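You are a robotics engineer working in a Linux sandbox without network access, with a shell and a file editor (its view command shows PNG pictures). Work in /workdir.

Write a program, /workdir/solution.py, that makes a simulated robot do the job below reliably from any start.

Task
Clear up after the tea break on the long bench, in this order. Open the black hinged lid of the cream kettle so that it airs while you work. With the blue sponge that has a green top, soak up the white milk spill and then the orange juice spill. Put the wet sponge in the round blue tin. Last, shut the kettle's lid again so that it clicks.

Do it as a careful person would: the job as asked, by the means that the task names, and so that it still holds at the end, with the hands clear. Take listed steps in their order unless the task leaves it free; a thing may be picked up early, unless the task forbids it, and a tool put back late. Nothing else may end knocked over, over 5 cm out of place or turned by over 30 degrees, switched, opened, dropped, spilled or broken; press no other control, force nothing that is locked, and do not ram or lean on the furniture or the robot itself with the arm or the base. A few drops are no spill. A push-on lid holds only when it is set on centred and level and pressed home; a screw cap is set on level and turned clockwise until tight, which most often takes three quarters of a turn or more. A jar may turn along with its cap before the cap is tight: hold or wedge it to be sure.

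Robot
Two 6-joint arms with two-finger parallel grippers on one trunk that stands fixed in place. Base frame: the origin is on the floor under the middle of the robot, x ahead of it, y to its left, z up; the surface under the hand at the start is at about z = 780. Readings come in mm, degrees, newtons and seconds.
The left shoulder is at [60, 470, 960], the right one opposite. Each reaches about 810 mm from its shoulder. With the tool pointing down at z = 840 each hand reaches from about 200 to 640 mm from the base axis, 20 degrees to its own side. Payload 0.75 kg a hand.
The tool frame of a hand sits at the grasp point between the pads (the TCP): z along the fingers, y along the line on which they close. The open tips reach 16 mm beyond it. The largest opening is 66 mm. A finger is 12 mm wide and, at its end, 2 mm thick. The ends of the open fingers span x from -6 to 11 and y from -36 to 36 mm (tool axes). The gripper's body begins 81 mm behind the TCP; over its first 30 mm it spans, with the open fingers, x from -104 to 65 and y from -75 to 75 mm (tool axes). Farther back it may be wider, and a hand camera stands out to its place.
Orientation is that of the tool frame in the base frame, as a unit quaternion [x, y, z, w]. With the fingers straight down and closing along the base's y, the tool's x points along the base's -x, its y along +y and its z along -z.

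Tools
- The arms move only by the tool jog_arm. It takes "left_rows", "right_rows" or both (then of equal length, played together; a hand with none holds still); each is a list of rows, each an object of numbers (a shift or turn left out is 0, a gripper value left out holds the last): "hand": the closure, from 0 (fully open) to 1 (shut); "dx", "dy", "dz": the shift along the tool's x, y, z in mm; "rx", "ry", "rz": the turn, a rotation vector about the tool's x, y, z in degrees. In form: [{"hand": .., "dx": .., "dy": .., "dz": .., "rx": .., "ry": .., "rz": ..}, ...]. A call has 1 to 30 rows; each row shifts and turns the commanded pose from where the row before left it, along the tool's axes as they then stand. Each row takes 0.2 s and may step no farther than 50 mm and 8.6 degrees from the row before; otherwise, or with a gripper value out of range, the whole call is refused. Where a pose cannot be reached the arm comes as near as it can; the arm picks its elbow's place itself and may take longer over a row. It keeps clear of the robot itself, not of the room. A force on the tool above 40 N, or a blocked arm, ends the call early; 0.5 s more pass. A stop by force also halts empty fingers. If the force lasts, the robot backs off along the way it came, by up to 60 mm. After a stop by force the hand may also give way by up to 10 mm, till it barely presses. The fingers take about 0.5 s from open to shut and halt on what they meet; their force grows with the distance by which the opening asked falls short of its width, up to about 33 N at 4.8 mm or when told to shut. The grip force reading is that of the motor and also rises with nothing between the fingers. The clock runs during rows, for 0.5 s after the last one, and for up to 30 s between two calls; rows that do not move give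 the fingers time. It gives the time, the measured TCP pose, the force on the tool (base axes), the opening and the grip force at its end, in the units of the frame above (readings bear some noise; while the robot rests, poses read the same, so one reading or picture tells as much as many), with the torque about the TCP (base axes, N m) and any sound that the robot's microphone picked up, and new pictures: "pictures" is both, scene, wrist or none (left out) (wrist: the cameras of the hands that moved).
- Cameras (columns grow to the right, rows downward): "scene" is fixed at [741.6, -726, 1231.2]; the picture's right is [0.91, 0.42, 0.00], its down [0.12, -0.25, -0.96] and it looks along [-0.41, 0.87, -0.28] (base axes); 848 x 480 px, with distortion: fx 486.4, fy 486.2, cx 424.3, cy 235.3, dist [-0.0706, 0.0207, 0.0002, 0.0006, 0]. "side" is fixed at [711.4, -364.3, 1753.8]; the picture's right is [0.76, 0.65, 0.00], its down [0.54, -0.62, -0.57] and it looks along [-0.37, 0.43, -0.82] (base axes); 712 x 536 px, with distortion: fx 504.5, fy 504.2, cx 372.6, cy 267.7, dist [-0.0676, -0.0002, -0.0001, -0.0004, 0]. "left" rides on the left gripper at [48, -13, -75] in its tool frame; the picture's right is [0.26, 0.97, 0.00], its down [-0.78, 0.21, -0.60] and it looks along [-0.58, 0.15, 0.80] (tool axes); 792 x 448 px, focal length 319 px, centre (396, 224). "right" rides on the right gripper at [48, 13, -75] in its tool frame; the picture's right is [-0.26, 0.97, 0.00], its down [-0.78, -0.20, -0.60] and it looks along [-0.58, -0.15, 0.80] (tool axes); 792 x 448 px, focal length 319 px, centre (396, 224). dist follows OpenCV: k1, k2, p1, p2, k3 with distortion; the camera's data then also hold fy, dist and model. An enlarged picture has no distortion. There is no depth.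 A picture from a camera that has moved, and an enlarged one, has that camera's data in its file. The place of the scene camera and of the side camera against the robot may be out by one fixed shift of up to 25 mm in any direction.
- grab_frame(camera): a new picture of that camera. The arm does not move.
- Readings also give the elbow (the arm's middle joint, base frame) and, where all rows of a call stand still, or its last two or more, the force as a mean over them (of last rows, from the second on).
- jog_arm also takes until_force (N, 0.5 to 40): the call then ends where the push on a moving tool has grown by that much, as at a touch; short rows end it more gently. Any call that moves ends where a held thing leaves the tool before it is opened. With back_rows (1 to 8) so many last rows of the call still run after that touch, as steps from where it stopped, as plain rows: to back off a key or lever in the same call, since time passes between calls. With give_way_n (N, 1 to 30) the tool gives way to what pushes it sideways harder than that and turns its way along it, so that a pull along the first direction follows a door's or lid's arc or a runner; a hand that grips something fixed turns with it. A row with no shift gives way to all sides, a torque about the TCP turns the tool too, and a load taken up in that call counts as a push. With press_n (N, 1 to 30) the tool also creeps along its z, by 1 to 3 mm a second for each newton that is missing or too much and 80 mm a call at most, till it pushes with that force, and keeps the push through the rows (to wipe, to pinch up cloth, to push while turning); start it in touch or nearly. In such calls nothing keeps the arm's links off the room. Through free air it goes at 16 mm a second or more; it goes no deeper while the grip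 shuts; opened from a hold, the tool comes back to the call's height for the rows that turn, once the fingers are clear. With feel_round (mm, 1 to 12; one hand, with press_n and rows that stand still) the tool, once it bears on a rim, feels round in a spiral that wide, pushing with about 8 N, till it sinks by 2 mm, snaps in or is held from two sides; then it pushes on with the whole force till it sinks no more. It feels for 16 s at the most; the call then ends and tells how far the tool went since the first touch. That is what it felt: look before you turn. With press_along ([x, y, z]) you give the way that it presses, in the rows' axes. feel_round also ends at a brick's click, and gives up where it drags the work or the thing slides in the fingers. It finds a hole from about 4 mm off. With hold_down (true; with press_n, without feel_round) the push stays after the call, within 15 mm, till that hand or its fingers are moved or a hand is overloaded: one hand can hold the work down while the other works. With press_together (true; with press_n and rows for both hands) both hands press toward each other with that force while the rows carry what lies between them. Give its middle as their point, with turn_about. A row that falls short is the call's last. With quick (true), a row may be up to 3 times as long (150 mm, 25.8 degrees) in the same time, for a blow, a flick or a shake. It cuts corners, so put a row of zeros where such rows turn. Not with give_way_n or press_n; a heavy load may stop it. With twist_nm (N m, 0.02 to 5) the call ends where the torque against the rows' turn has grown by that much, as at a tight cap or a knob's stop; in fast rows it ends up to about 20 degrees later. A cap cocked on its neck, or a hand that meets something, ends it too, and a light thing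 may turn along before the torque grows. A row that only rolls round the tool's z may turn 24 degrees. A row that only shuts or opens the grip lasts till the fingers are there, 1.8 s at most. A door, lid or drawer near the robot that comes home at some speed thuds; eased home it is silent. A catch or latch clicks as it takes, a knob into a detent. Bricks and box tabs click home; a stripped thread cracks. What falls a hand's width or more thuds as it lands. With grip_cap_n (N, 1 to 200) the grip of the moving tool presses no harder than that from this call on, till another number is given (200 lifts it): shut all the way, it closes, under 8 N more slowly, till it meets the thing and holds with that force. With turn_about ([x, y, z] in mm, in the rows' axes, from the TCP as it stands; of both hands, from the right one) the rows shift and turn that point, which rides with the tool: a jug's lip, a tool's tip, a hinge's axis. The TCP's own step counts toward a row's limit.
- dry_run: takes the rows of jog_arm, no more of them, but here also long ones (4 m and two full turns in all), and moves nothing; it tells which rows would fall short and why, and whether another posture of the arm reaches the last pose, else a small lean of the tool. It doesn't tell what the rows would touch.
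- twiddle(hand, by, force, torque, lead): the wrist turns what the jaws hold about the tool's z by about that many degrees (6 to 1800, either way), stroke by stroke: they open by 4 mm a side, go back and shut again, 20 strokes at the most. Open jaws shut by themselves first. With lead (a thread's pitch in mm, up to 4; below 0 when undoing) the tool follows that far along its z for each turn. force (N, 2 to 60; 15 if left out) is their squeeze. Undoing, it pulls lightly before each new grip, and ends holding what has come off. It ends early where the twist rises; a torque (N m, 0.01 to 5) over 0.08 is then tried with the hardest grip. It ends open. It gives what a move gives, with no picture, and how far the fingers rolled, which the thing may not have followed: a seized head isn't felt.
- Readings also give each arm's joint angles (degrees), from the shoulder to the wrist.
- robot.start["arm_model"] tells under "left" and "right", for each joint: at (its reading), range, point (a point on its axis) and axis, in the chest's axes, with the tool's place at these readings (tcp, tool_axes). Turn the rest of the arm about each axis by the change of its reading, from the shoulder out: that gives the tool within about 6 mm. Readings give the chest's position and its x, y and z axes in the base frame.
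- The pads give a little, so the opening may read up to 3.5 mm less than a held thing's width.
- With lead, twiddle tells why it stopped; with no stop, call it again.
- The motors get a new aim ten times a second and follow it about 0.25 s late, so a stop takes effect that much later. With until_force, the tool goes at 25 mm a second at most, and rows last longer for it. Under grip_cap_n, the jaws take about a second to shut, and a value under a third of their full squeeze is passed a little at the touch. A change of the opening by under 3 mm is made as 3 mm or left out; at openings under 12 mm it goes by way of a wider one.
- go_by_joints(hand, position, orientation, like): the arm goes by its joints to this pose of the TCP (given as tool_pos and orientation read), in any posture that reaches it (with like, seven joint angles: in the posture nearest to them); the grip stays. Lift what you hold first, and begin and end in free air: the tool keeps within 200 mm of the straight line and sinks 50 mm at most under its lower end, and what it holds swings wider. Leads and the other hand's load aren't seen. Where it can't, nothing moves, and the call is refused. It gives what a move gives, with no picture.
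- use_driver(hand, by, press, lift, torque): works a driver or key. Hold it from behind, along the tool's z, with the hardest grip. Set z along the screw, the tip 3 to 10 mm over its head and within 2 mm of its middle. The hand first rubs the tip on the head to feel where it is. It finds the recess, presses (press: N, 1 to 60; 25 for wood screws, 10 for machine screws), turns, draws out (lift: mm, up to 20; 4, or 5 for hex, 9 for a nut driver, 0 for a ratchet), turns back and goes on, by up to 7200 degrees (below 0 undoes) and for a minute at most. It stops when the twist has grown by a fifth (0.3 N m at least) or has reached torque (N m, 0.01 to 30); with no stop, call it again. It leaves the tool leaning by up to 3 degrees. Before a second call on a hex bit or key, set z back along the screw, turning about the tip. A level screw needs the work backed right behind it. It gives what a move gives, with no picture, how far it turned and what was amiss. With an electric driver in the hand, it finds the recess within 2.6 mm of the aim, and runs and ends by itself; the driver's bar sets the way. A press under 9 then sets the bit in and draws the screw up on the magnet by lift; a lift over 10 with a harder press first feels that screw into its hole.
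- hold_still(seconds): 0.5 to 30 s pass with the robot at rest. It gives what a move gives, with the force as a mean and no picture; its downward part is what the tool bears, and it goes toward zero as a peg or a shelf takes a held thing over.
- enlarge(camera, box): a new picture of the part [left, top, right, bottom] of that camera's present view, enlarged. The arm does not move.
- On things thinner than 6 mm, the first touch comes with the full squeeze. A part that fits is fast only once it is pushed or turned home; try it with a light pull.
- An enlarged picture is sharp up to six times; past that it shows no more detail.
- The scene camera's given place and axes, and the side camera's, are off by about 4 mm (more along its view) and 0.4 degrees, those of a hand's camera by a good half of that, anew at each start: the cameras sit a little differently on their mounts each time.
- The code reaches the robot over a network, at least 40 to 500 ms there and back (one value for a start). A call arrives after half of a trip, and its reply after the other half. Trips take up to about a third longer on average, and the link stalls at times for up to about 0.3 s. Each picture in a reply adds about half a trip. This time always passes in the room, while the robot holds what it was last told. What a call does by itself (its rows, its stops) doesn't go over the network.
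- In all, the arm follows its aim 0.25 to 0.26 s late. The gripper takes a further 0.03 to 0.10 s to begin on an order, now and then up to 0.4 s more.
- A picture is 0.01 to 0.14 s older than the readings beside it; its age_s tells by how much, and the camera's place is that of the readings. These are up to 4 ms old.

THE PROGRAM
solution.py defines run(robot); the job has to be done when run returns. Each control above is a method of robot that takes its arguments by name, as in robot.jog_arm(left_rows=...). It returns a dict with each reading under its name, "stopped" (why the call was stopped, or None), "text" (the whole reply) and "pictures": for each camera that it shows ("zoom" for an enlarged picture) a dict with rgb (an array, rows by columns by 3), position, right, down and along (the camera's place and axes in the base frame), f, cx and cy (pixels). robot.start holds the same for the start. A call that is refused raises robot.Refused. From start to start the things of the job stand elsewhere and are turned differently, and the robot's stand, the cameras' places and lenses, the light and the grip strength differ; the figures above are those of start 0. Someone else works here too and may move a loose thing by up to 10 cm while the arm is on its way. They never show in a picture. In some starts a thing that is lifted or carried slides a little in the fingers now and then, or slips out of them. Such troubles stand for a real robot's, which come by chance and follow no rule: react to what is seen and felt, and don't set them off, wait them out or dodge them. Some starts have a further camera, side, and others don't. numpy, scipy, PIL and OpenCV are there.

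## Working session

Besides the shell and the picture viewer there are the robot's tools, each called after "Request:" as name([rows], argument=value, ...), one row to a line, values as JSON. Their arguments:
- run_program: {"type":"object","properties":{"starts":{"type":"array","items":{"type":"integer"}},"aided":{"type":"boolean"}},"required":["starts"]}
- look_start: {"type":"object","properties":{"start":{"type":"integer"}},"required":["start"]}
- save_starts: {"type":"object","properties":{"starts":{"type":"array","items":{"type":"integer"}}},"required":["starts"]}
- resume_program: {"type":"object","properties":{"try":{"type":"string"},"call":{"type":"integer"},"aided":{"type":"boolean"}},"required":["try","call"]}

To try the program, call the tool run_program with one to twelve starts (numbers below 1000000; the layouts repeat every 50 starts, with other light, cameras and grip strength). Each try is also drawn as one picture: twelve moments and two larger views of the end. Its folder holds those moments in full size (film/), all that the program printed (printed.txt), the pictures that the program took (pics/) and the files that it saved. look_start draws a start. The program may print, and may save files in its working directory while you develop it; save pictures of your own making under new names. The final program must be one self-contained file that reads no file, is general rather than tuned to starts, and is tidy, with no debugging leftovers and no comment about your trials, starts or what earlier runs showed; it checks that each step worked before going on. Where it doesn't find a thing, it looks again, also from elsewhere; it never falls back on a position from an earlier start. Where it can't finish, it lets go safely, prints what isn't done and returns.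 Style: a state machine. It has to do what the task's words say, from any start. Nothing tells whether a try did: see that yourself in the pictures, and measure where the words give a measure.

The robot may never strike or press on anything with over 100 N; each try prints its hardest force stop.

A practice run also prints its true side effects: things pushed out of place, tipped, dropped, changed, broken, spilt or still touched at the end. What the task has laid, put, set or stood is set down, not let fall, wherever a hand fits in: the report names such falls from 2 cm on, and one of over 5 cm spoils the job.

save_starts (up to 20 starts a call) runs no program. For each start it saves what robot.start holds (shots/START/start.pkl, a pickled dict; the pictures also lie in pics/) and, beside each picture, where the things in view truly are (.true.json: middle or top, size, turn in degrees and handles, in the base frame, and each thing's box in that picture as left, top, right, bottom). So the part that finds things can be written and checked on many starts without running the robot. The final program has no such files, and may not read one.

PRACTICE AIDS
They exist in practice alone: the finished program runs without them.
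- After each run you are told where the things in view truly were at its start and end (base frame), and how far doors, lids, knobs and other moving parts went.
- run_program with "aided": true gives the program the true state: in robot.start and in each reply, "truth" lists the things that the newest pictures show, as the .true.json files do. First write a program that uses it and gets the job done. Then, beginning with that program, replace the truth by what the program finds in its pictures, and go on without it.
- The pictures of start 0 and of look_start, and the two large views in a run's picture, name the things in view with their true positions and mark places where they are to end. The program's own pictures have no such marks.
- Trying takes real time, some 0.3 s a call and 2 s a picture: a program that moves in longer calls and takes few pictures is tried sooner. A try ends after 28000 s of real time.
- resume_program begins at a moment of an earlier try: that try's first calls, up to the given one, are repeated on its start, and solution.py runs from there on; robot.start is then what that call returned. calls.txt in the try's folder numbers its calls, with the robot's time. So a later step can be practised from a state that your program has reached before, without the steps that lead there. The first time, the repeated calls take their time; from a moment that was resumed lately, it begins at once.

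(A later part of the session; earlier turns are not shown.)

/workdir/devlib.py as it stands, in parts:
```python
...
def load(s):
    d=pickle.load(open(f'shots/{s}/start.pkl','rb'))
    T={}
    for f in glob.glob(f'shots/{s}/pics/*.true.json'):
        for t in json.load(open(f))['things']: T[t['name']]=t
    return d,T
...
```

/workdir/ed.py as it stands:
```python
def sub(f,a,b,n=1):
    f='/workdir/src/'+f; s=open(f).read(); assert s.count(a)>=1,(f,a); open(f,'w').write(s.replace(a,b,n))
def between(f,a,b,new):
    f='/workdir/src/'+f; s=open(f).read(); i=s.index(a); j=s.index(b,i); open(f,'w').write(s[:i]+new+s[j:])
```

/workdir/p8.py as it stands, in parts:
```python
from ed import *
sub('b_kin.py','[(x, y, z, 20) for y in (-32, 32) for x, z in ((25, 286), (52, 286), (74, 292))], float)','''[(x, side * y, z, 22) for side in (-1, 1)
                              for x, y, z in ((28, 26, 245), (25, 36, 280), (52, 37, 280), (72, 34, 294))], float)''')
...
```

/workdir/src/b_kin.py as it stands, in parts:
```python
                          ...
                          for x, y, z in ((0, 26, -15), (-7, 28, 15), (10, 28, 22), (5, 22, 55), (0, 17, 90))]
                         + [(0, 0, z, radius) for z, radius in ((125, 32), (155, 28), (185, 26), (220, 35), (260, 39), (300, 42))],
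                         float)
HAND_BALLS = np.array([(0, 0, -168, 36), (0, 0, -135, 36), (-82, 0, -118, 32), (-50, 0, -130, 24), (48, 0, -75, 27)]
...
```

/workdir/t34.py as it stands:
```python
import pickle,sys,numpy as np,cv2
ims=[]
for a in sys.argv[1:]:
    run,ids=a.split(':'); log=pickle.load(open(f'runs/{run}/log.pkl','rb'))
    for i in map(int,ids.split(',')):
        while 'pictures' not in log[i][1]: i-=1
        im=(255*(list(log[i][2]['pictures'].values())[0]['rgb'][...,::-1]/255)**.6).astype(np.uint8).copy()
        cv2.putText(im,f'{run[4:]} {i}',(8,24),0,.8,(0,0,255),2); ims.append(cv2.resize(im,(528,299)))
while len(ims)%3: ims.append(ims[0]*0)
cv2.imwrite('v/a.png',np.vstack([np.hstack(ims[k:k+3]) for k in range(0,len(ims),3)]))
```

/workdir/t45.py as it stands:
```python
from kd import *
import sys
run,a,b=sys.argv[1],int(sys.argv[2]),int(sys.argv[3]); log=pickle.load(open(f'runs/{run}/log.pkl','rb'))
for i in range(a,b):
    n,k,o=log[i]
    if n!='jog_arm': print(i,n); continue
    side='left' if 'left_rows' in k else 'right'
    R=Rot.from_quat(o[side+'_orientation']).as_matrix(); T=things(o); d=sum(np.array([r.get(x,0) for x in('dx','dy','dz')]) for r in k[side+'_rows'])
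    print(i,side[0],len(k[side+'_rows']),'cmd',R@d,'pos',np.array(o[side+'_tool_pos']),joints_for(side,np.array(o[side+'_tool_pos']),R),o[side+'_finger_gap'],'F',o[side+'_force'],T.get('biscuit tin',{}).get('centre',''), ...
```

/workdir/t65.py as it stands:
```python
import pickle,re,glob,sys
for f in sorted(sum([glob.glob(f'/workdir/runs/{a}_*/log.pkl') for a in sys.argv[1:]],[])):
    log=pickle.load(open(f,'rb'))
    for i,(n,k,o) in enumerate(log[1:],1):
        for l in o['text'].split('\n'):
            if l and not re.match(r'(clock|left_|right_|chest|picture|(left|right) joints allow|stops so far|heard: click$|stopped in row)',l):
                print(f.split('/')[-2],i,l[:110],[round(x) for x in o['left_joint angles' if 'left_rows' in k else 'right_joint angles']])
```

```bash
cd /workdir && cat src/d_fit.py src/f_sponge.py; cat mk.sh
```

```text
# ---------------------------------------------------------------- fitting known shapes to edges

BLUE_EDGE, GREEN_EDGE, SPONGE_EDGE = unit(np.array([[-1.0, 0.0, 1.0], [-0.5, 1.0, -0.5], [-1.0, 0.6, 0.4]]))


class Fit:
    """A shape's place as one view shows it: x, y, z of its foot, heading, the view's tilt (2), a joint angle."""

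    def __init__(self, view, shape, state):
        self.view, self.shape, self.state = view, shape, np.array(state, float)
        self.match, self.count, self.information = 0.0, 0, None

    origin = property(lambda self: self.state[:3])
    heading = property(lambda self: self.state[3])
    error = property(lambda self: np.array([self.state[4], self.state[5], 0.0]))
    angle = property(lambda self: self.state[6])

    def world(self, points):
        return points @ turn(z=self.heading).T + self.origin

    def pixels(self, points):
        return self.view.pixels(self.world(points), self.error)

    def eye(self):
        return (self.view.eye(self.error) - self.origin) @ turn(z=self.heading)

    def reading(self, position, axes):
        """What the arm will read when the tool stands at this pose in the shape's frame."""
        return self.world(position), turn(*-self.error) @ turn(z=self.heading) @ axes

    def fingertip(self):
        tip = self.view.position + turn(*self.error) @ self.view.axes @ FINGERTIP
        return (tip - self.origin) @ turn(z=self.heading)

    def outline(self, points, spacing=5.0):
        """Points along the silhouette of a convex cloud, with their outward normals in the picture."""
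        uv = self.pixels(points)
        corners = cv2.convexHull(uv.astype(np.float32), returnPoints=False)[:, 0]
        corners = np.r_[corners, corners[0]]
        travel = np.r_[0, np.cumsum(np.linalg.norm(np.diff(uv[corners], axis=0), axis=1))]
        marks = np.linspace(0, travel[-1], int(np.clip(travel[-1] / spacing, 16, 200)), endpoint=False)
        index = np.minimum(np.searchsorted(travel, marks, side="right"), len(corners) - 1)
        a, b = corners[index - 1], corners[index]
        share = (marks - travel[index - 1]) / (travel[index] - travel[index - 1] + 1e-9)
        normals = unit((uv[b] - uv[a])[:, ::-1] * [1, -1])
        return points[a] + share[:, None] * (points[b] - points[a]), normals

    def curve(self, points, outward):
        """Normals in the picture of a closed curve, on the side of the given offsets."""
        uv = self.pixels(points)
        normals = unit((np.roll(uv, -1, 0) - np.roll(uv, 1, 0))[:, ::-1] * [1, -1])
        return normals * np.sign(((self.pixels(points + outward) - uv) * normals).sum(1))[:, None]

    def edges(self, reach):
        """The shape's edges in view, each with the offset and strength of the picture's edge next to it."""
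        points, normals, polarity, moving = self.shape.edges(self)
        uv = self.pixels(self.shape.posed(points, moving, self.angle))
        keep = self.view.shows(uv)
        keep[0] = True
        points, normals, polarity, moving, uv = (a[keep] for a in (points, normals, polarity, moving, uv))
        offsets = np.arange(-reach - 1, reach + 1.01, 0.5)
        probes = uv[:, None] + offsets[:, None] * normals[:, None]
        sideways = 1.5 * normals[:, None, ::-1] * [1, -1]
        tone = sum(cv2.remap(self.view.tone, (probes + k * sideways).astype(np.float32), None, cv2.INTER_LINEAR,
                             borderMode=cv2.BORDER_REPLICATE) for k in (-1, 0, 1)) / 3
        drop = (tone[:, :-4] - tone[:, 4:]) / 2
        signed = (drop * polarity[:, None]).sum(-1) + self.shape.SHEEN * np.abs(drop.mean(-1))
        strength = np.where(polarity.any(1)[:, None], signed, np.linalg.norm(drop, axis=-1))
        strength = np.maximum(strength, 0) * self.view.shows(probes[:, 2:-2])
        offsets = offsets[2:-2]
        peak = (strength >= np.roll(strength, 1, 1)) & (strength >= np.roll(strength, -1, 1))
        peak[:, [0, -1]] = False
        merit = peak * strength / (strength + 0.12) * np.exp(-(offsets / reach) ** 2)
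        best, rows = np.clip(merit.argmax(1), 1, len(offsets) - 2), np.arange(len(uv))
        before, top, after = (strength[rows, best + k] for k in (-1, 0, 1))
        found = offsets[best] + 0.25 * np.clip((after - before) / np.maximum(2 * top - before - after, 1e-6), -1, 1)
        weight = np.clip((top * (merit.max(1) > 0) - 0.025) / 0.06, 0, 1)
        return points, moving, normals, uv + found[:, None] * normals, found, weight

    def refine(self, reaches=(24, 18, 12, 8, 5, 3, 3), angle_spread=0.01):
        prior = np.array([*self.state[:2], BENCH, self.heading, 0, 0, self.angle])
        spread = np.array([100, 100, 6, 100, 4, 4, angle_spread])
        for reach in reaches:
            points, moving, normals, targets, found, weight = self.edges(reach)
            if weight.sum() < 15:
                return self
            scale = 0.3 + reach / 5

            def misses(state):
                uv = Fit(self.view, self.shape, state).pixels(self.shape.posed(points, moving, state[6]))
                return ((uv - targets) * normals).sum(1) / scale

            for _ in range(3):
                miss = misses(self.state)
                slopes = np.stack([(misses(self.state + 0.01 * step) - miss) / 0.01 for step in np.eye(7)], 1)
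                trust = 0.4 * weight / (1 + miss ** 2) ** 1.5
                self.information = slopes.T @ (slopes * trust[:, None]) + np.diag(spread ** -2.0)
                self.state -= np.linalg.solve(self.information, slopes.T @ (trust * miss) + (self.state - prior) / spread ** 2)
        return self.rate()

    def rate(self, reach=3, width=1.3):
        *_, found, weight = self.edges(reach)
        self.count = len(found)
        self.match = (weight * np.exp(-(found / width) ** 2 / 2)).sum() / (len(found) + 10)
        return self


def joined(parts):
    """Edge lists (points, normals, polarity, moving) as one."""
    return (np.vstack([p[0] for p in parts]), np.vstack([p[1] for p in parts]),
            np.vstack([np.tile(p[2], (len(p[0]), 1)) for p in parts]),
            np.concatenate([np.full(len(p[0]), p[3]) for p in parts]))


def best_fit(view, shape, states, angle_spread=0.01):
    """The best of the fits that begin at these states."""
    fits = [Fit(view, shape, state).refine((28, 18, 11, 7, 4)) for state in states]
    return max(fits, key=lambda fit: fit.match).refine((8, 5, 3, 3), angle_spread)


def scattered(state, count, scale=1.0):
    """A state and others near it."""
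    noise = RANDOM.normal(size=(count, 7)) * [4, 4, 3, 3, 2.5, 2.5, 0] * scale
    noise[0] = 0
    return np.asarray(state, float) + noise


class Calibration:
    """Estimates by how much each joint stands off its reading, from all sightings of things that stood still."""
    OFFSET_SPREAD = np.array([1.0, 1.0, 1.2, 2.5, 2.5, 2.5])
    FIT_SPREAD = np.array([2.0, 2.0, 1.5, 1.3, 0.6, 0.6])

    def __init__(self, arms):
        self.arms = arms
        self.sightings, self.places, self.latest = [], [], {}

    def moved(self, name):
        self.latest.pop(name, None)

    def has_seen(self, arm, name):
        return (self.latest.get(name), SIDES.index(arm.side)) in [sighting[:2] for sighting in self.sightings]

    @staticmethod
    def restated(state, pose, new_pose):
        """A fit's state, had the hand stood at the new pose."""
        fitted = turn(*state[4:6]) @ pose[1]
        yaw = turn_vector(new_pose[1] @ fitted.T)[2]
        spin = turn(z=yaw)
        return np.r_[new_pose[0] + spin @ (state[:3] - pose[0]), state[3] + yaw,
                     turn_vector(spin @ fitted @ new_pose[1].T)[:2]]

    def add(self, name, fit):
        """Take in a fit, then restate it and its view with the better offsets.
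        Where no likely offsets reconcile it with the thing's earlier sightings, the thing has been moved."""
        view = fit.view
        spread = 9 * np.linalg.inv(fit.information)[:6, :6] + np.diag(self.FIT_SPREAD ** 2)
        sighting = (SIDES.index(view.arm.side), view.motors, (view.position, view.axes), fit.state.copy(),
                    fit.shape.PERIOD, np.linalg.inv(np.linalg.cholesky(spread)))
        index = len(self.places)
        solution = self.solved((index, *sighting), [fit.state[[0, 1, 3]]])
        if name in self.latest:
            unmoved = self.solved((self.latest[name], *sighting), [])
            if globals().get("REC"): REC[0].job.note("cal", name, view.arm.side[0], unmoved.cost - solution.cost, fit.origin[:2] - self.places[self.latest[name]][:2])
            if unmoved.cost < solution.cost + 8:
                index, solution = self.latest[name], unmoved
        self.latest[name] = index
        self.sightings.append((index, *sighting))
        self.places = list(solution.x[12:].reshape(-1, 3))
        for side, offsets in zip(SIDES, solution.x[:12].reshape(2, 6)):
            self.arms[side].offsets = offsets
        pose = view.position, view.axes
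        view.refresh()
        fit.state[:6] = self.restated(fit.state, pose, (view.position, view.axes))

    def standing(self):
        """Place and heading of each thing that has been seen since it last moved."""
        return {name: np.insert(self.places[index], 2, BENCH) for name, index in self.latest.items()}

    def solved(self, sighting, new_places):
        def misses(values):
            offsets, places = values[:12].reshape(2, 6), values[12:].reshape(-1, 3)
            rows = [(offsets / self.OFFSET_SPREAD).ravel()]
            for index, arm, motors, pose, state, period, weights in (*self.sightings, sighting):
                x, y, heading = places[index]
                miss = self.restated(state, pose, pose_of(SIDES[arm], motors + offsets[arm])) - [x, y, BENCH, heading, 0, 0]
                miss[3] = wrapped(miss[3], period)
                rows.append(weights @ miss)
            return np.concatenate(rows)

        start = np.concatenate([self.arms[side].offsets for side in SIDES] + self.places + new_places)
        return least_squares(misses, start, loss="soft_l1", f_scale=1.5, max_nfev=8)


# ---------------------------------------------------------------- the sponge

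def blobs(mask, least):
    """The pixels (u, v) of each connected patch, largest first."""
    count, labels, stats, _ = cv2.connectedComponentsWithStats(mask.astype(np.uint8))
    order = 1 + np.argsort(-stats[1:, cv2.CC_STAT_AREA])
    return [np.argwhere(labels == i)[:, ::-1].astype(float) for i in order if stats[i, cv2.CC_STAT_AREA] >= least]


def slab(low, high):
    """A layer of the sponge, between these heights."""
    edge = np.vstack([arc(8, 0, 45, 6) @ turn(z=45 + 90 * i).T + [39.25 * x, 24.15 * y, 0]
                      for i, (x, y) in enumerate(((1, 1), (-1, 1), (-1, -1), (1, -1)))])
    return np.vstack([edge * [0.979, 0.969, 1] + high * UP, edge + (high - 1.5) * UP, edge + max(low, 1.5) * UP])


class Sponge:
    """The sponge lying on one of its faces: long side along x, known by the outline of its upper layer."""
    PERIOD, SHEEN = 180.0, 0.27

    def __init__(self, body, layer, polarity, colours):
        self.body, self.layer, self.polarity, self.colours = body, layer, polarity, colours
        self.size = np.r_[np.ptp(body, axis=0)[:2], body[:, 2].max()]

    @staticmethod
    def posed(points, moving, angle):
        return points

    def edges(self, fit):
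        parts = [(*fit.outline(self.layer, 3.0), self.polarity, False)]
        if self is UPRIGHT:
            points, normals = fit.outline(self.body, 4.0)
            low = points[:, 2] < self.size[2] - 12
            parts.append((points[low], normals[low], BLUE_EDGE, False))
        return joined(parts)

    def mask(self, view):
        return np.any([getattr(view, name) for name in self.colours], 0) & ~view.hidden

    def search(self, view):
        """Fits on the patches of this face's colours."""
        colour = cv2.morphologyEx(self.mask(view).astype(np.uint8), cv2.MORPH_CLOSE, np.ones((5, 5)))
        fits = []
        for patch in blobs(cv2.morphologyEx(colour, cv2.MORPH_OPEN, np.ones((3, 3))), 150)[:4]:
            points = view.on_level(patch, BENCH + self.size[2] - 4)
            (x, y), sides, angle = cv2.minAreaRect(points[:, :2].astype(np.float32))
            if 22 < min(sides) and max(sides) < 190 and on_bench(np.array([x, y])):
                headings = (angle, angle + 90, angle + 45, angle - 45)
                fits.append(best_fit(view, self, np.vstack([scattered([x, y, BENCH, h, 0, 0, 0], 3, 0.7) for h in headings])))
        return fits


UPRIGHT = Sponge(slab(0, 32), slab(25, 32), GREEN_EDGE, ["green"])
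UPSIDE_DOWN = Sponge(slab(0, 32), slab(7, 32), BLUE_EDGE, ["foam"])
ON_EDGE = Sponge(*[(slab(0, 32) - 16 * UP) @ turn(x=90).T + 32.15 * UP] * 2, SPONGE_EDGE, ["green", "foam"])
ANY_WAY_UP = UPRIGHT, UPSIDE_DOWN, ON_EDGE
#!/bin/bash
cd /workdir; ./build.sh
if [ -n "$1" ]; then cat src/*.py dev/rec.py dev/$1.py > solution.py
else cat src/*.py | grep -v '^ *self\.note(' | grep -v 'globals().get("REC")' > solution.py; fi
python -m py_compile solution.py
```

```bash
cd /workdir && cat > p73.py <<'E'
from ed import *
sub('b_kin.py','''                         + [(0, 0, z, radius) for z, radius in ((125, 32), (155, 28), (185, 26), (220, 35), (260, 39), (300, 42))],
                         float)''','''                         + [(0, 0, z, radius)
                            for z, radius in ((125, 32), (155, 28), (185, 26), (220, 35), (260, 39), (300, 42))], float)''')
E
PYTHONPATH=. python p73.py; ./mk.sh; awk 'length>130' solution.py | wc -l; python -m pyflakes solution.py 2>&1 | head; ./mk.sh d2; cp solution.py sol_046.py
```

```text
0
python3.13: No module named pyflakes
```

Request:
run_program(starts=[100005,734202,519306,881417,250123,666624,903230,412735,777739,58012,999913,321727])

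```text
start 100005: the program ran to its end; ended at 341 s after 116 calls; force stops 1, the hardest at 40 N; side effects: sponge was let fall 3 cm into its place; picture: runs/046_start100005/film.png
truly, at the start (base frame, mm): kettle lid middle [330.0, -154.0, 979.0], turned to -0.0 degrees (shut 0.0, open 82.0); sponge middle [301.0, 214.0, 796.0]; biscuit tin middle [575.0, -58.0, 822.0], turned -117.0 degrees; kettle middle [330.0, -182.0, 878.0], turned -90.0 degrees; kettle switch middle [233.0, -206.0, 802.0], turned to -0.0 degrees (shut 0.0, open 14.0); yellow pot middle [350.0, -340.0, 830.0], turned 180.0 degrees
truly, at the end (base frame, mm): kettle lid middle [331.0, -155.0, 979.0], turned to -0.0 degrees (shut 0.0, open 82.0); sponge middle [586.0, -70.0, 800.0]; biscuit tin middle [575.0, -58.0, 822.0], turned -117.0 degrees; yellow pot middle [350.0, -340.0, 830.0], turned 180.0 degrees; old television middle [623.0, 740.0, 1272.0], turned -90.0 degrees
truly, parts that move: kettle lid turns from 0 (shut) to 82 (open) degrees: -0 at the start, -0 to 81.9 on the way, -0 at the end; kettle switch turns from 0 (shut) to 14 (open) degrees: -0 at the start, -0 to -0 on the way, 0 at the end
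All done.

start 734202: the program ran to its end; ended at 403 s after 135 calls; force stops 0; side effects: none; picture: runs/046_start734202/film.png
truly, at the start (base frame, mm): kettle lid middle [381.0, -303.0, 979.0], turned to -0.0 degrees (shut 0.0, open 82.0); sponge middle [293.0, 196.0, 796.0]; biscuit tin middle [615.0, -114.0, 822.0], turned 87.0 degrees; kettle middle [380.0, -331.0, 878.0], turned -90.0 degrees; kettle switch middle [283.0, -355.0, 802.0], turned to -0.0 degrees (shut 0.0, open 14.0); old television middle [672.0, 590.0, 1272.0], turned -90.0 degrees; yellow pot middle [400.0, -490.0, 830.0], turned -180.0 degrees
truly, at the end (base frame, mm): kettle lid middle [382.0, -306.0, 979.0], turned to -0.0 degrees (shut 0.0, open 82.0); sponge middle [611.0, -123.0, 800.0]; biscuit tin middle [615.0, -114.0, 822.0], turned 87.0 degrees; yellow pot middle [400.0, -490.0, 830.0], turned -180.0 degrees; kettle middle [383.0, -334.0, 878.0], turned -88.0 degrees; old television middle [672.0, 590.0, 1272.0], turned -90.0 degrees; kettle switch middle [288.0, -362.0, 802.0], turned to 0.0 degrees (shut 0.0, open 14.0)
truly, parts that move: kettle lid turns from 0 (shut) to 82 (open) degrees: -0 at the start, -0 to 81.9 on the way, -0 at the end; kettle switch turns from 0 (shut) to 14 (open) degrees: -0 at the start, -0 to -0 on the way, 0 at the end
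All done.

start 519306: the program ran to its end; ended at 410 s after 127 calls; force stops 0; side effects: none; picture: runs/046_start519306/film.png
truly, at the start (base frame, mm): kettle lid middle [330.0, -304.0, 979.0], turned to -0.0 degrees (shut 0.0, open 82.0); sponge middle [308.0, 161.0, 796.0]; biscuit tin middle [563.0, -264.0, 822.0], turned 167.0 degrees; kettle middle [330.0, -332.0, 878.0], turned -90.0 degrees; old television middle [623.0, 590.0, 1272.0], turned -90.0 degrees; yellow pot middle [350.0, -490.0, 830.0], turned 180.0 degrees; kettle switch middle [233.0, -356.0, 802.0], turned to -0.0 degrees (shut 0.0, open 14.0)
truly, at the end (base frame, mm): kettle lid middle [330.0, -305.0, 979.0], turned to -0.0 degrees (shut 0.0, open 82.0); sponge middle [579.0, -256.0, 800.0]; biscuit tin middle [563.0, -264.0, 822.0], turned 167.0 degrees; old television middle [623.0, 590.0, 1272.0], turned -90.0 degrees; yellow pot middle [350.0, -490.0, 830.0], turned 180.0 degrees; kettle middle [330.0, -333.0, 878.0], turned -89.0 degrees; kettle switch middle [233.0, -358.0, 802.0], turned to 0.0 degrees (shut 0.0, open 14.0)
truly, parts that move: kettle lid turns from 0 (shut) to 82 (open) degrees: -0 at the start, -0 to 82 on the way, -0 at the end; kettle switch turns from 0 (shut) to 14 (open) degrees: -0 at the start, -0 to -0 on the way, 0 at the end
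All done.

start 881417: the program ran to its end; ended at 436 s after 173 calls; force stops 0; side effects: none; picture: runs/046_start881417/film.png
truly, at the start (base frame, mm): kettle lid middle [331.0, -303.0, 979.0], turned to -0.0 degrees (shut 0.0, open 82.0); sponge middle [268.0, 233.0, 796.0]; biscuit tin middle [585.0, -298.0, 822.0], turned 115.0 degrees; kettle middle [330.0, -331.0, 878.0], turned -90.0 degrees; old television middle [622.0, 590.0, 1272.0], turned -90.0 degrees; kettle switch middle [233.0, -355.0, 802.0], turned to -0.0 degrees (shut 0.0, open 14.0); yellow pot middle [350.0, -490.0, 830.0], turned -180.0 degrees
truly, at the end (base frame, mm): kettle lid middle [335.0, -305.0, 979.0], turned to -0.0 degrees (shut 0.0, open 82.0); sponge middle [578.0, -301.0, 800.0]; biscuit tin middle [585.0, -298.0, 822.0], turned 115.0 degrees; old television middle [622.0, 590.0, 1272.0], turned -90.0 degrees; yellow pot middle [350.0, -490.0, 830.0], turned -180.0 degrees; kettle middle [334.0, -333.0, 878.0], turned -91.0 degrees; kettle switch middle [237.0, -355.0, 802.0], turned to 0.0 degrees (shut 0.0, open 14.0)
truly, parts that move: kettle lid turns from 0 (shut) to 82 (open) degrees: -0 at the start, -0 to 82 on the way, -0 at the end; kettle switch turns from 0 (shut) to 14 (open) degrees: -0 at the start, -0 to -0 on the way, 0 at the end
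raise_lid: the fingers missed the knob
recover: the right arm stopped in row 1 (right hand): the held thing left the tool; the commanded pose is now the measured one
All done.

start 250123: the program ran to its end; ended at 383 s after 147 calls; force stops 0; side effects: none; picture: runs/046_start250123/film.png
truly, at the start (base frame, mm): kettle lid middle [331.0, -153.0, 979.0], turned to -0.0 degrees (shut 0.0, open 82.0); sponge middle [270.0, 195.0, 796.0]; biscuit tin middle [595.0, -111.0, 822.0], turned 15.0 degrees; kettle middle [330.0, -181.0, 878.0], turned -90.0 degrees; kettle switch middle [233.0, -205.0, 802.0], turned to -0.0 degrees (shut 0.0, open 14.0); yellow pot middle [350.0, -340.0, 830.0], turned -180.0 degrees
truly, at the end (base frame, mm): kettle lid middle [331.0, -154.0, 979.0], turned to -0.0 degrees (shut 0.0, open 82.0); sponge middle [592.0, -107.0, 800.0]; biscuit tin middle [595.0, -111.0, 822.0], turned 15.0 degrees; yellow pot middle [350.0, -340.0, 830.0], turned -180.0 degrees; old television middle [622.0, 740.0, 1272.0], turned -90.0 degrees
truly, parts that move: kettle lid turns from 0 (shut) to 82 (open) degrees: -0 at the start, -0 to 82 on the way, -0 at the end; kettle switch turns from 0 (shut) to 14 (open) degrees: -0 at the start, -0 to -0 on the way, 0 at the end
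All done.

start 666624: the program ran to its end; ended at 392 s after 141 calls; force stops 0; side effects: sponge was let fall 2 cm into its place; picture: runs/046_start666624/film.png
truly, at the start (base frame, mm): kettle lid middle [381.0, -203.0, 979.0], turned to -0.0 degrees (shut 0.0, open 82.0); sponge middle [296.0, 162.0, 796.0]; biscuit tin middle [617.0, -155.0, 822.0], turned 1.0 degrees; kettle middle [380.0, -231.0, 878.0], turned -90.0 degrees; kettle switch middle [283.0, -255.0, 802.0], turned to -0.0 degrees (shut 0.0, open 14.0); yellow pot middle [400.0, -390.0, 830.0], turned -180.0 degrees
truly, at the end (base frame, mm): kettle lid middle [381.0, -204.0, 979.0], turned to -0.0 degrees (shut 0.0, open 82.0); sponge middle [626.0, -116.0, 800.0]; biscuit tin middle [617.0, -155.0, 822.0], turned 1.0 degrees; yellow pot middle [400.0, -390.0, 830.0], turned -180.0 degrees; old television middle [672.0, 690.0, 1272.0], turned -90.0 degrees; kettle middle [381.0, -232.0, 878.0], turned -89.0 degrees; kettle switch middle [285.0, -257.0, 802.0], turned to 0.0 degrees (shut 0.0, open 14.0)
truly, parts that move: kettle lid turns from 0 (shut) to 82 (open) degrees: -0 at the start, -0 to 82 on the way, -0 at the end; kettle switch turns from 0 (shut) to 14 (open) degrees: -0 at the start, -0 to -0 on the way, 0 at the end
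All done.

start 903230: the program ran to its end; ended at 357 s after 143 calls; force stops 0; side effects: none; picture: runs/046_start903230/film.png
truly, at the start (base frame, mm): kettle lid middle [430.0, -354.0, 979.0], turned to -0.0 degrees (shut 0.0, open 82.0); sponge middle [342.0, 218.0, 796.0]; biscuit tin middle [682.0, -306.0, 822.0], turned -171.0 degrees; kettle middle [430.0, -382.0, 878.0], turned -90.0 degrees; kettle switch middle [333.0, -406.0, 802.0], turned to -0.0 degrees (shut 0.0, open 14.0); old television middle [723.0, 540.0, 1272.0], turned -90.0 degrees; yellow pot middle [450.0, -540.0, 830.0], turned 180.0 degrees
truly, at the end (base frame, mm): kettle lid middle [432.0, -353.0, 979.0], turned to -0.0 degrees (shut 0.0, open 82.0); sponge middle [694.0, -313.0, 800.0]; biscuit tin middle [682.0, -306.0, 822.0], turned -171.0 degrees; kettle middle [431.0, -381.0, 878.0], turned -91.0 degrees; kettle switch middle [334.0, -404.0, 802.0], turned to 0.0 degrees (shut 0.0, open 14.0); yellow pot middle [450.0, -540.0, 830.0], turned 180.0 degrees; old television middle [723.0, 540.0, 1272.0], turned -90.0 degrees
truly, parts that move: kettle lid turns from 0 (shut) to 82 (open) degrees: -0 at the start, -0 to 81.8 on the way, -0 at the end; kettle switch turns from 0 (shut) to 14 (open) degrees: -0 at the start, -0 to -0 on the way, 0 at the end
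All done.

start 412735: the program ran to its end; ended at 367 s after 130 calls; force stops 0; side effects: sponge was let fall 3 cm into its place; picture: runs/046_start412735/film.png
truly, at the start (base frame, mm): kettle lid middle [330.0, -254.0, 979.0], turned to -0.0 degrees (shut 0.0, open 82.0); sponge middle [277.0, 323.0, 796.0]; biscuit tin middle [583.0, -135.0, 822.0], turned 119.0 degrees; kettle middle [330.0, -282.0, 878.0], turned -90.0 degrees; kettle switch middle [233.0, -306.0, 802.0], turned to -0.0 degrees (shut 0.0, open 14.0); yellow pot middle [350.0, -440.0, 830.0], turned 180.0 degrees
truly, at the end (base frame, mm): kettle lid middle [330.0, -256.0, 979.0], turned to -0.0 degrees (shut 0.0, open 82.0); sponge middle [554.0, -130.0, 800.0]; biscuit tin middle [583.0, -135.0, 822.0], turned 119.0 degrees; old television middle [623.0, 640.0, 1272.0], turned -90.0 degrees; yellow pot middle [350.0, -440.0, 830.0], turned 180.0 degrees; kettle middle [330.0, -284.0, 878.0], turned -88.0 degrees; kettle switch middle [235.0, -311.0, 802.0], turned to 0.0 degrees (shut 0.0, open 14.0)
truly, parts that move: kettle lid turns from 0 (shut) to 82 (open) degrees: -0 at the start, -0 to 82 on the way, -0 at the end; kettle switch turns from 0 (shut) to 14 (open) degrees: -0 at the start, -0 to -0 on the way, 0 at the end
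All done.

start 777739: the program ran to its end; ended at 380 s after 130 calls; force stops 0; side effects: sponge was let fall 3 cm into its place; picture: runs/046_start777739/film.png
truly, at the start (base frame, mm): kettle lid middle [330.0, -254.0, 979.0], turned to -0.0 degrees (shut 0.0, open 82.0); sponge middle [322.0, 241.0, 796.0]; biscuit tin middle [584.0, -158.0, 822.0], turned -83.0 degrees; kettle middle [330.0, -282.0, 878.0], turned -90.0 degrees; kettle switch middle [233.0, -306.0, 802.0], turned to -0.0 degrees (shut 0.0, open 14.0); old television middle [623.0, 640.0, 1272.0], turned -90.0 degrees; yellow pot middle [350.0, -440.0, 830.0], turned 180.0 degrees
truly, at the end (base frame, mm): kettle lid middle [331.0, -255.0, 979.0], turned to -0.0 degrees (shut 0.0, open 82.0); sponge middle [547.0, -156.0, 800.0]; biscuit tin middle [584.0, -158.0, 822.0], turned -83.0 degrees; old television middle [623.0, 640.0, 1272.0], turned -90.0 degrees; yellow pot middle [350.0, -440.0, 830.0], turned 180.0 degrees; kettle middle [331.0, -283.0, 878.0], turned -90.0 degrees; kettle switch middle [234.0, -308.0, 802.0], turned to 0.0 degrees (shut 0.0, open 14.0)
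truly, parts that move: kettle lid turns from 0 (shut) to 82 (open) degrees: -0 at the start, -0 to 81.9 on the way, -0 at the end; kettle switch turns from 0 (shut) to 14 (open) degrees: -0 at the start, -0 to -0 on the way, 0 at the end
All done.

start 58012: the program ran to its end; ended at 433 s after 158 calls; force stops 0; side effects: none; picture: runs/046_start58012/film.png
truly, at the start (base frame, mm): kettle lid middle [330.0, -254.0, 979.0], turned to -0.0 degrees (shut 0.0, open 82.0); sponge middle [315.0, 270.0, 796.0]; biscuit tin middle [543.0, -211.0, 822.0], turned 87.0 degrees; kettle middle [330.0, -282.0, 878.0], turned -90.0 degrees; old television middle [623.0, 640.0, 1272.0], turned -90.0 degrees; kettle switch middle [233.0, -306.0, 802.0], turned to -0.0 degrees (shut 0.0, open 14.0); yellow pot middle [350.0, -440.0, 830.0], turned 180.0 degrees
truly, at the end (base frame, mm): kettle lid middle [331.0, -257.0, 979.0], turned to -0.0 degrees (shut 0.0, open 82.0); sponge middle [526.0, -191.0, 800.0]; biscuit tin middle [543.0, -211.0, 822.0], turned 87.0 degrees; old television middle [623.0, 640.0, 1272.0], turned -90.0 degrees; yellow pot middle [350.0, -440.0, 830.0], turned 180.0 degrees; kettle middle [331.0, -285.0, 878.0], turned -89.0 degrees; kettle switch middle [235.0, -311.0, 802.0], turned to 0.0 degrees (shut 0.0, open 14.0)
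truly, parts that move: kettle lid turns from 0 (shut) to 82 (open) degrees: -0 at the start, -0 to 82 on the way, -0 at the end; kettle switch turns from 0 (shut) to 14 (open) degrees: -0 at the start, -0 to -0 on the way, 0 at the end
raise_lid: the lid does not stand fully open
All done.

start 999913: the program ran to its end; ended at 398 s after 138 calls; force stops 0; side effects: none; picture: runs/046_start999913/film.png
truly, at the start (base frame, mm): kettle lid middle [330.0, -254.0, 979.0], turned to -0.0 degrees (shut 0.0, open 82.0); sponge middle [320.0, 240.0, 796.0]; biscuit tin middle [571.0, -159.0, 822.0], turned -8.0 degrees; kettle middle [330.0, -282.0, 878.0], turned -90.0 degrees; old television middle [623.0, 640.0, 1272.0], turned -90.0 degrees; kettle switch middle [233.0, -306.0, 802.0], turned to -0.0 degrees (shut 0.0, open 14.0); yellow pot middle [350.0, -440.0, 830.0], turned 180.0 degrees
truly, at the end (base frame, mm): kettle lid middle [330.0, -255.0, 979.0], turned to -0.0 degrees (shut 0.0, open 82.0); sponge middle [535.0, -152.0, 800.0]; biscuit tin middle [571.0, -159.0, 822.0], turned -8.0 degrees; yellow pot middle [350.0, -440.0, 830.0], turned 180.0 degrees; old television middle [623.0, 640.0, 1272.0], turned -90.0 degrees; kettle middle [330.0, -283.0, 878.0], turned -89.0 degrees; kettle switch middle [234.0, -309.0, 802.0], turned to 0.0 degrees (shut 0.0, open 14.0)
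truly, parts that move: kettle lid turns from 0 (shut) to 82 (open) degrees: -0 at the start, -0 to 82 on the way, -0 at the end; kettle switch turns from 0 (shut) to 14 (open) degrees: -0 at the start, -0 to -0 on the way, 0 at the end
All done.

start 321727: the program ran to its end; ended at 341 s after 125 calls; force stops 0; side effects: sponge was let fall 2 cm into its place; picture: runs/046_start321727/film.png
truly, at the start (base frame, mm): kettle lid middle [380.0, -304.0, 979.0], turned to -0.0 degrees (shut 0.0, open 82.0); sponge middle [304.0, 251.0, 796.0]; biscuit tin middle [605.0, -241.0, 822.0], turned -174.0 degrees; kettle middle [380.0, -332.0, 878.0], turned -90.0 degrees; old television middle [673.0, 590.0, 1272.0], turned -90.0 degrees; kettle switch middle [283.0, -356.0, 802.0], turned to -0.0 degrees (shut 0.0, open 14.0); yellow pot middle [400.0, -490.0, 830.0], turned 180.0 degrees
truly, at the end (base frame, mm): kettle lid middle [380.0, -306.0, 979.0], turned to -0.0 degrees (shut 0.0, open 82.0); sponge middle [587.0, -236.0, 800.0]; biscuit tin middle [605.0, -241.0, 822.0], turned -174.0 degrees; yellow pot middle [400.0, -490.0, 830.0], turned 180.0 degrees; kettle middle [381.0, -334.0, 878.0], turned -87.0 degrees; kettle switch middle [285.0, -363.0, 802.0], turned to 0.0 degrees (shut 0.0, open 14.0); old television middle [673.0, 590.0, 1272.0], turned -90.0 degrees
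truly, parts that move: kettle lid turns from 0 (shut) to 82 (open) degrees: -0 at the start, -0 to 81.9 on the way, -0 at the end; kettle switch turns from 0 (shut) to 14 (open) degrees: -0 at the start, -0 to -0 on the way, 0 at the end
All done.
```

```bash
cd /workdir; python t65.py 046; head -22 runs/046_start881417/notes.txt | cut -c1-200; head -14 runs/046_start881417/fits.txt | cut -c1-200; python t45.py 046_start881417 14 32 | cut -c1-220; echo; head -20 runs/046_start58012/notes.txt | cut -c1-200; head -12 runs/046_start58012/fits.txt | cut -c1-200
```

```text
[3] 10s cal kettle r 0.30 [-2.6 2.1] 
[5] 13s cal kettle r 0.25 [-1.4 -0.9] 
[7] 17s tip [43 -0.5 186 ] 
[11] 27s levered 9 8.20 
[14] 30s drawn [55.6 3.1 208.2] 2.39 0.76 
[21] 45s cal kettle r 0.01 [0.1 0.4] 
[25] 54s knob 0.00 3.00 
[25] 54s TROUBLE raise_lid the fingers missed the knob  
[26] 55s TROUBLE recover the right arm stopped in row 1 (right hand): the held thing left the tool; the commanded pose is now the measured one  
[32] 76s cal kettle r 0.06 [0.1 -1.7] 
[35] 80s cal kettle r 0.18 [-1.4 -0.7] 
[37] 84s tip [44.5 0.6 185.2] 
[40] 93s levered 6 8.40 
[43] 96s drawn [53.7 -3.3 210.6] 2.10 0.72 
[49] 111s cal kettle r 0.01 [0 0.8] 
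[54] 119s knob 23.20 2.93 
[56] 122s trial 0.84 0.64 
[57] 126s swung 
[62] 137s tinfit [562.9 -316.6 775.8 45.6 -1.5 1 ] 0.84 125 
[62] 137s stock l {juice: [87, 365]} T [228 -23] S [-67 514] C None 
[62] 137s corner [101 510 0] 
[65] 147s tinfit [287 277.8 780.6 -17.5 -1.6 -0.8] 0.21 109 
0 [331.1 -287.2 780.4 91.4 0.3 0 -1.5] 0.85 216 tip [-5.1 59.7 365.3]
3 [328.9 -285.2 780.1 93.3 0.2 -0 -0.3] 0.79 182 tip [69.3 6.4 248.4]
5 [327.8 -286.7 779.3 93.7 0.1 0.3 -0.9] 0.78 189 tip [54.9 3.1 215.6]
18 [331.4 -288.1 780.2 93.3 0.3 -0.6 2.1] 0.86 203 tip [5.5 2 285.8]
21 [331 -288 780 93.6 0.4 -0.4 3 ] 0.84 221 tip [12.5 -0.8 247.6]
29 [329 -287.1 779.1 93.2 0.3 0.6 -1 ] 0.86 242 tip [-25.8 -15.7 425.6]
32 [331 -289.2 781.2 93.6 -0.2 -0.3 0.7] 0.77 190 tip [71.1 10.6 247 ]
35 [329.9 -289.1 781.5 94 -0  0.2 -0.1] 0.73 198 tip [56.6 4.2 214.6]
47 [333 -290 780 93.6 0.3 -0.7 2.1] 0.84 202 tip [3.4 1.7 286.8]
49 [332.1 -289.6 779.8 93.8 0.5 -0.4 2.9] 0.85 220 tip [13.1 -1.7 247.7]
60 [333.4 -294.9 781.1 90.8 0.5 0.5 81.3] 0.80 232 tip [-102.3 -4.4 291 ]
65 none
148 [335.7 -297 782.6 91.5 0.1 -0.3 81.1] 0.72 218 tip [-38.6 25.6 421.8]
152 [333.9 -298.6 781.4 89.3 0.5 0.1 81.5] 0.86 271 tip [-126.9 -2.8 300.8]
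14 r 1 cmd [0. 0. 0.] pos [ 334.6 -233.8 1011.3] [ 56.8  12.5  90.9 -30.5  98.2  53.1] 0.0 F [-7.6, -12.9, -5.7]   
15 r 4 cmd [-3.   1.2 48.1] pos [ 331.9 -230.3 1046.8] [ 57.2  11.9  84.9 -30.7 104.6  50.8] 0.0 F [0.6, -1.6, -8.7]   
16 r 15 cmd [-53.7 -55.7   1.1] pos [ 332.6 -307.1 1078.8] [ 27.  -10.6  98.5   6.2  88.3 115. ] 0.0 F [9.4, 6.5, 4.1]   
17 r 1 cmd [0. 0. 0.] pos [ 332.5 -307.2 1078.8] [ 27.  -10.6  98.5   6.2  88.3 115.3] 65.6 F [7.6, 3.9, 1.3]   
18 r 1 cmd [0. 0. 0.] pos [ 332.5 -307.3 1078.9] [ 27.  -10.6  98.5   6.2  88.3 115.3] 65.6 F [7.1, 4.1, 2.5]   
19 r 4 cmd [  3.    9.9 -48. ] pos [ 333.5 -298.5 1042.5] [ 28.3  -8.7 103.5   6.2  82.6 114.8] 65.6 F [2.3, -0.1, 7.9]   
20 r 1 cmd [ 1.6 -2.7 -0.7] pos [ 334.6 -299.7 1041. ] [ 28.   -8.6 103.7   6.2  82.3 114.7] 65.6 F [0.1, 1.9, 7.7]   
21 r 1 cmd [0. 0. 0.] pos [ 334.5 -299.7 1040.7] [ 28.   -8.6 103.7   6.2  82.3 114.7] 65.6 F [1.7, 1.0, 6.3]   
22 r 5 cmd [ -1.9   7.1 -29.3] pos [ 334.3 -294.9 1010.6] [ 29.1  -7.4 108.2   5.8  76.6 114.8] 65.6 F [2.2, 0.3, 7.0]   
23 r 2 cmd [-1.2  1.8 11. ] pos [ 332.6 -294.  1010.5] [ 29.1  -7.4 108.2   6.2  76.9 114.7] 65.6 F [6.5, 2.5, -3.8]   
24 r 1 cmd [2.6 1.2 5.8] pos [ 333.2 -292.8 1013.2] [ 29.2  -7.6 107.9   6.2  76.8 114.8] 65.6 F [1.8, -1.6, -7.7]   
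25 r 2 cmd [0. 0. 0.] pos [ 331.7 -285.8 1018.8] [ 29.8  -8.3 107.7   7.4  76.2 115.2] 0.0 F [0.1, 1.8, 1.2]   STOP
26 r 4 cmd [ 1.2 -8.5 39.8] pos [ 331.9 -286.3 1020.6] [ 29.8  -8.3 107.4   7.3  76.7 115.1] 0.0 F [3.0, 0.9, 3.3]   STOP
27 r 10 cmd [  4.1 -44.3 201.2] pos [ 345.8 -335.8 1215.9] [ 20.4  -7.9  68.9   7.9 108.9 138.3] 0.0 F [-12.0, -4.9, -16.6]   
28 r 1 cmd [0. 0. 0.] pos [ 345.8 -336.7 1216. ] [ 20.4  -7.8  68.7   7.8 109.2 138.4] 66.0 F [-12.7, -4.1, -16.0]   
29 r 1 cmd [0. 0. 0.] pos [ 345.8 -336.7 1216.2] [ 20.4  -7.8  68.7   7.8 109.2 138.5] 66.0 F [-11.2, -3.6, -15.2]   
30 r 18 cmd [ -63.5  -33.7 -166.5] pos [ 327.6 -225.4 1053.2] [ 55.8   7.8  86.2 -25.2  99.9  51.3] 66.0 F [2.0, 0.4, 5.2]   
31 r 1 cmd [0. 0. 0.] pos [ 327.2 -225.2 1052.5] [ 55.9   7.8  86.3 -25.3  99.8  51.1] 0.0 F [-1.7, -3.9, 1.1]   

[3] 11s cal kettle r 0.43 [-2.4 1.6] 
[6] 15s cal kettle r 0.39 [-1.5 -1.3] 
[8] 19s tip [42.8 0.1 185.9] 
[10] 27s levered 3 4.60 
[13] 30s drawn [54.6 3.7 205.6] 2.43 0.80 
[22] 47s cal kettle r 0.01 [1.1 -0.5] 
[25] 56s knob 23.00 3.58 
[27] 58s trial 0.84 0.58 
[28] 62s swung 
[34] 77s cal kettle r 0.03 [0.1 -0.7] 
[36] 83s cal kettle r 0.12 [-1 -0.2] 
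[40] 92s knob 23.30 75.00 
[41] 94s swung 
[46] 105s tinfit [273.8 215.9 780 -57.7 0.4 -0.2] 0.24 69 
[46] 105s stock l {milk: [-21, 230], juice: [90, 381]} T None S [-16 523] C None 
[46] 105s corner [95 540 0] 
[49] 114s cal kettle r 0.13 [0.8 -1.7] 
[49] 114s tinfit [541.4 -216.6 783.5 14.5 0.6 0.4] 0.86 100 
[49] 114s cal sponge r 0.14 [12.9 9.6] 
[49] 114s stock r {milk: [-7, 232], juice: [104, 382]} T [212 42] S [-9 534] C [107 541] 
0 [329.7 -247 780.1 88.4 0 -0 -1.7] 0.83 216 tip [60.9 32 363.6]
3 [327.3 -245.2 780 90.8 0.1 0.2 -0.2] 0.78 177 tip [68.9 4.7 248.6]
6 [326.4 -246.9 779.5 91.3 0.1 0.4 -1.1] 0.75 184 tip [56.7 3.1 217 ]
17 [331.7 -249.1 780.6 91.8 -0.4 -0.7 1.9] 0.85 204 tip [4.9 2.4 285 ]
22 [333 -249.1 780.2 92.6 -0.4 -0.6 3.6] 0.88 221 tip [12 -1 250.1]
31 [332.3 -256.6 780.9 90.5 0  0.4 75.5] 0.84 227 tip [-98.8 -2.7 289.4]
34 [332.4 -257.3 780.7 90.4 0.1 0.2 75 ] 0.87 256 tip [-125.5 2.3 303.3]
36 [331.2 -257.3 780.4 91  0.1 0.2 75 ] 0.84 282 tip [-88.9 -0.4 288.2]
44 [331.5 -259.6 780.3 90.9 0  0.1 81.9] 0.83 233 tip [-106 -1.5 290.2]
49 [331.7 -261.3 782.4 90.6 -0.4 0.1 81.3] 0.74 194 tip [-40.8 -31.9 378.9]
130 [319.2 -253.7 783.5 93.4 0.1 1.3 79.4] 0.72 209 tip [-27.8 88.5 385.6]
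134 [324.6 -254.3 780.7 91.1 -0.2 -0.1 81.7] 0.86 266 tip [-128.9 -2.4 302.2]
```

```bash
cd /workdir && python - <<'E'
import pickle
log=pickle.load(open('runs/046_start881417/log.pkl','rb'))
for i in (22,23,24,25,26):
    r=log[i][2]; print(i,log[i][1] if i==25 else '',r.get('heard'),r['stopped'],r['right_gripper_force'],r['right_finger_gap'])
E
python t45.py 046_start881417 49 57 | cut -c1-200; echo; python t45.py 046_start58012 22 32 | cut -c1-200; grep -h " knob " runs/04[2-6]_*/notes.txt | awk '{print $4}' | sort -n | uniq -c | tr '\n' ' '; python t34.py 046_start881417:21,29,49 046_start58012:22,27,31
```

```text
22  None None 0.1 65.6
23  None None 0.1 65.6
24  None None 0.1 65.6
25 {'right_rows': [{'hand': 1.0}, {'hand': 1.0}], 'grip_cap_n': 15} None stopped in row 2 (right hand): the held thing left the tool; the commanded pose is now the measured one 17.5 0.0
26  None stopped in row 1 (right hand): the held thing left the tool; the commanded pose is now the measured one 17.9 0.0
49 r 1 cmd [0. 0. 0.] pos [ 335.6 -301.4 1040.7] [ 27.5  -8.6 103.7   6.5  82.4 114.4] 65.6 F [1.0, 0.5, 5.8]   
50 r 5 cmd [ -1.6   5.7 -29.4] pos [ 334.2 -297.  1010.7] [ 28.6  -7.5 108.3   6.2  76.8 113.9] 65.6 F [2.5, -0.6, 7.2]   
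51 r 2 cmd [ 0.8  1.4 11.4] pos [ 333.9 -295.4 1010.4] [ 28.9  -7.5 108.4   6.1  76.5 114.1] 65.6 F [7.0, 2.4, -1.9]   
52 r 1 cmd [ 0.  -1.1  6.4] pos [ 332.7 -295.5 1013.2] [ 28.9  -7.9 108.2   6.2  77.  114.5] 65.6 F [0.8, 1.9, -8.5]   
53 r 2 cmd [  3.   -0.  -11.4] pos [ 334.7 -296.4 1013.5] [ 28.6  -7.9 108.2   6.1  76.6 114.3] 65.6 F [-8.3, -2.8, -0.3]   
54 r 2 cmd [0. 0. 0.] pos [ 335.2 -295.7 1012.6] [ 28.7  -7.6 108.1   6.2  76.6 114. ] 23.2 F [-5.1, -2.9, -0.1]   
55 r 4 cmd [ -9.  -11.7  15. ] pos [ 332.7 -303.6 1024.2] [ 22.2 -10.4 109.8  15.2  76.7 105.5] 23.2 F [16.2, 7.0, 0.5]   
56 r 1 cmd [0. 0. 0.] pos [ 332.5 -303.7 1024.3] [ 22.1 -10.4 109.8  15.3  76.8 105.3] 23.2 F [15.0, 6.8, -0.4]   

22 r 1 cmd [0. 0. 0.] pos [ 331.8 -244.2 1045.8] [ 33.5  -5.5 100.1  11.3  79.4 122. ] 66.0 F [6.6, 4.1, 6.8]   
23 r 5 cmd [ -1.5   8.2 -36.8] pos [ 330.4 -237.5 1013.2] [ 34.3  -3.6 104.2  12.   74.3 121.1] 66.0 F [3.6, 2.0, 8.0]   
24 r 2 cmd [ 0.2 -3.2 12.9] pos [ 330.5 -238.7 1014.6] [ 34.1  -4.  104.4  12.   74.1 121.1] 66.0 F [9.9, 6.8, 1.9]   
25 r 2 cmd [0. 0. 0.] pos [ 329.6 -239.2 1015.7] [ 34.1  -4.5 104.9  12.1  73.8 121.6] 23.0 F [4.3, 3.6, -0.8]   
26 r 4 cmd [ 0.6 -9.  13.5] pos [ 330.2 -246.9 1029.1] [ 28.4  -7.6 107.3  20.7  72.7 113.3] 23.0 F [9.5, 7.2, 3.4]   
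27 r 1 cmd [0. 0. 0.] pos [ 330.1 -246.9 1029.1] [ 28.4  -7.7 107.4  20.9  72.6 113.1] 23.0 F [9.3, 7.0, 2.9]   
28 r 13 cmd [  8.6 -88.7 -10.3] pos [ 333.7 -327.8 1063.3] [ -8.1  -8.3 122.6  64.   90.8  65.9] 23.0 F [-4.8, 2.4, 7.8]   
29 r 1 cmd [0. 0. 0.] pos [ 333.  -326.9 1063.3] [ -7.9  -8.3 122.6  63.9  90.8  65.8] 45.1 F [-1.2, 1.2, -2.1]   
30 r 4 cmd [  2.9 -41.7  19.4] pos [ 336.4 -370.8 1076.1] [-16.2  -7.5 118.9  60.6  98.2  66. ] 45.1 F [-12.0, 5.3, -5.1]   
31 r 1 cmd [0. 0. 0.] pos [ 336.5 -371.  1076.3] [-16.3  -7.6 118.9  60.7  98.2  66.1] 45.1 F [-10.0, 5.4, -4.7]   
      1 0.00       1 raise_lid       1 22.10       1 22.40       2 22.70       8 22.80       7 22.90      33 23.00      31 23.10      25 23.20       1 23.30 
```

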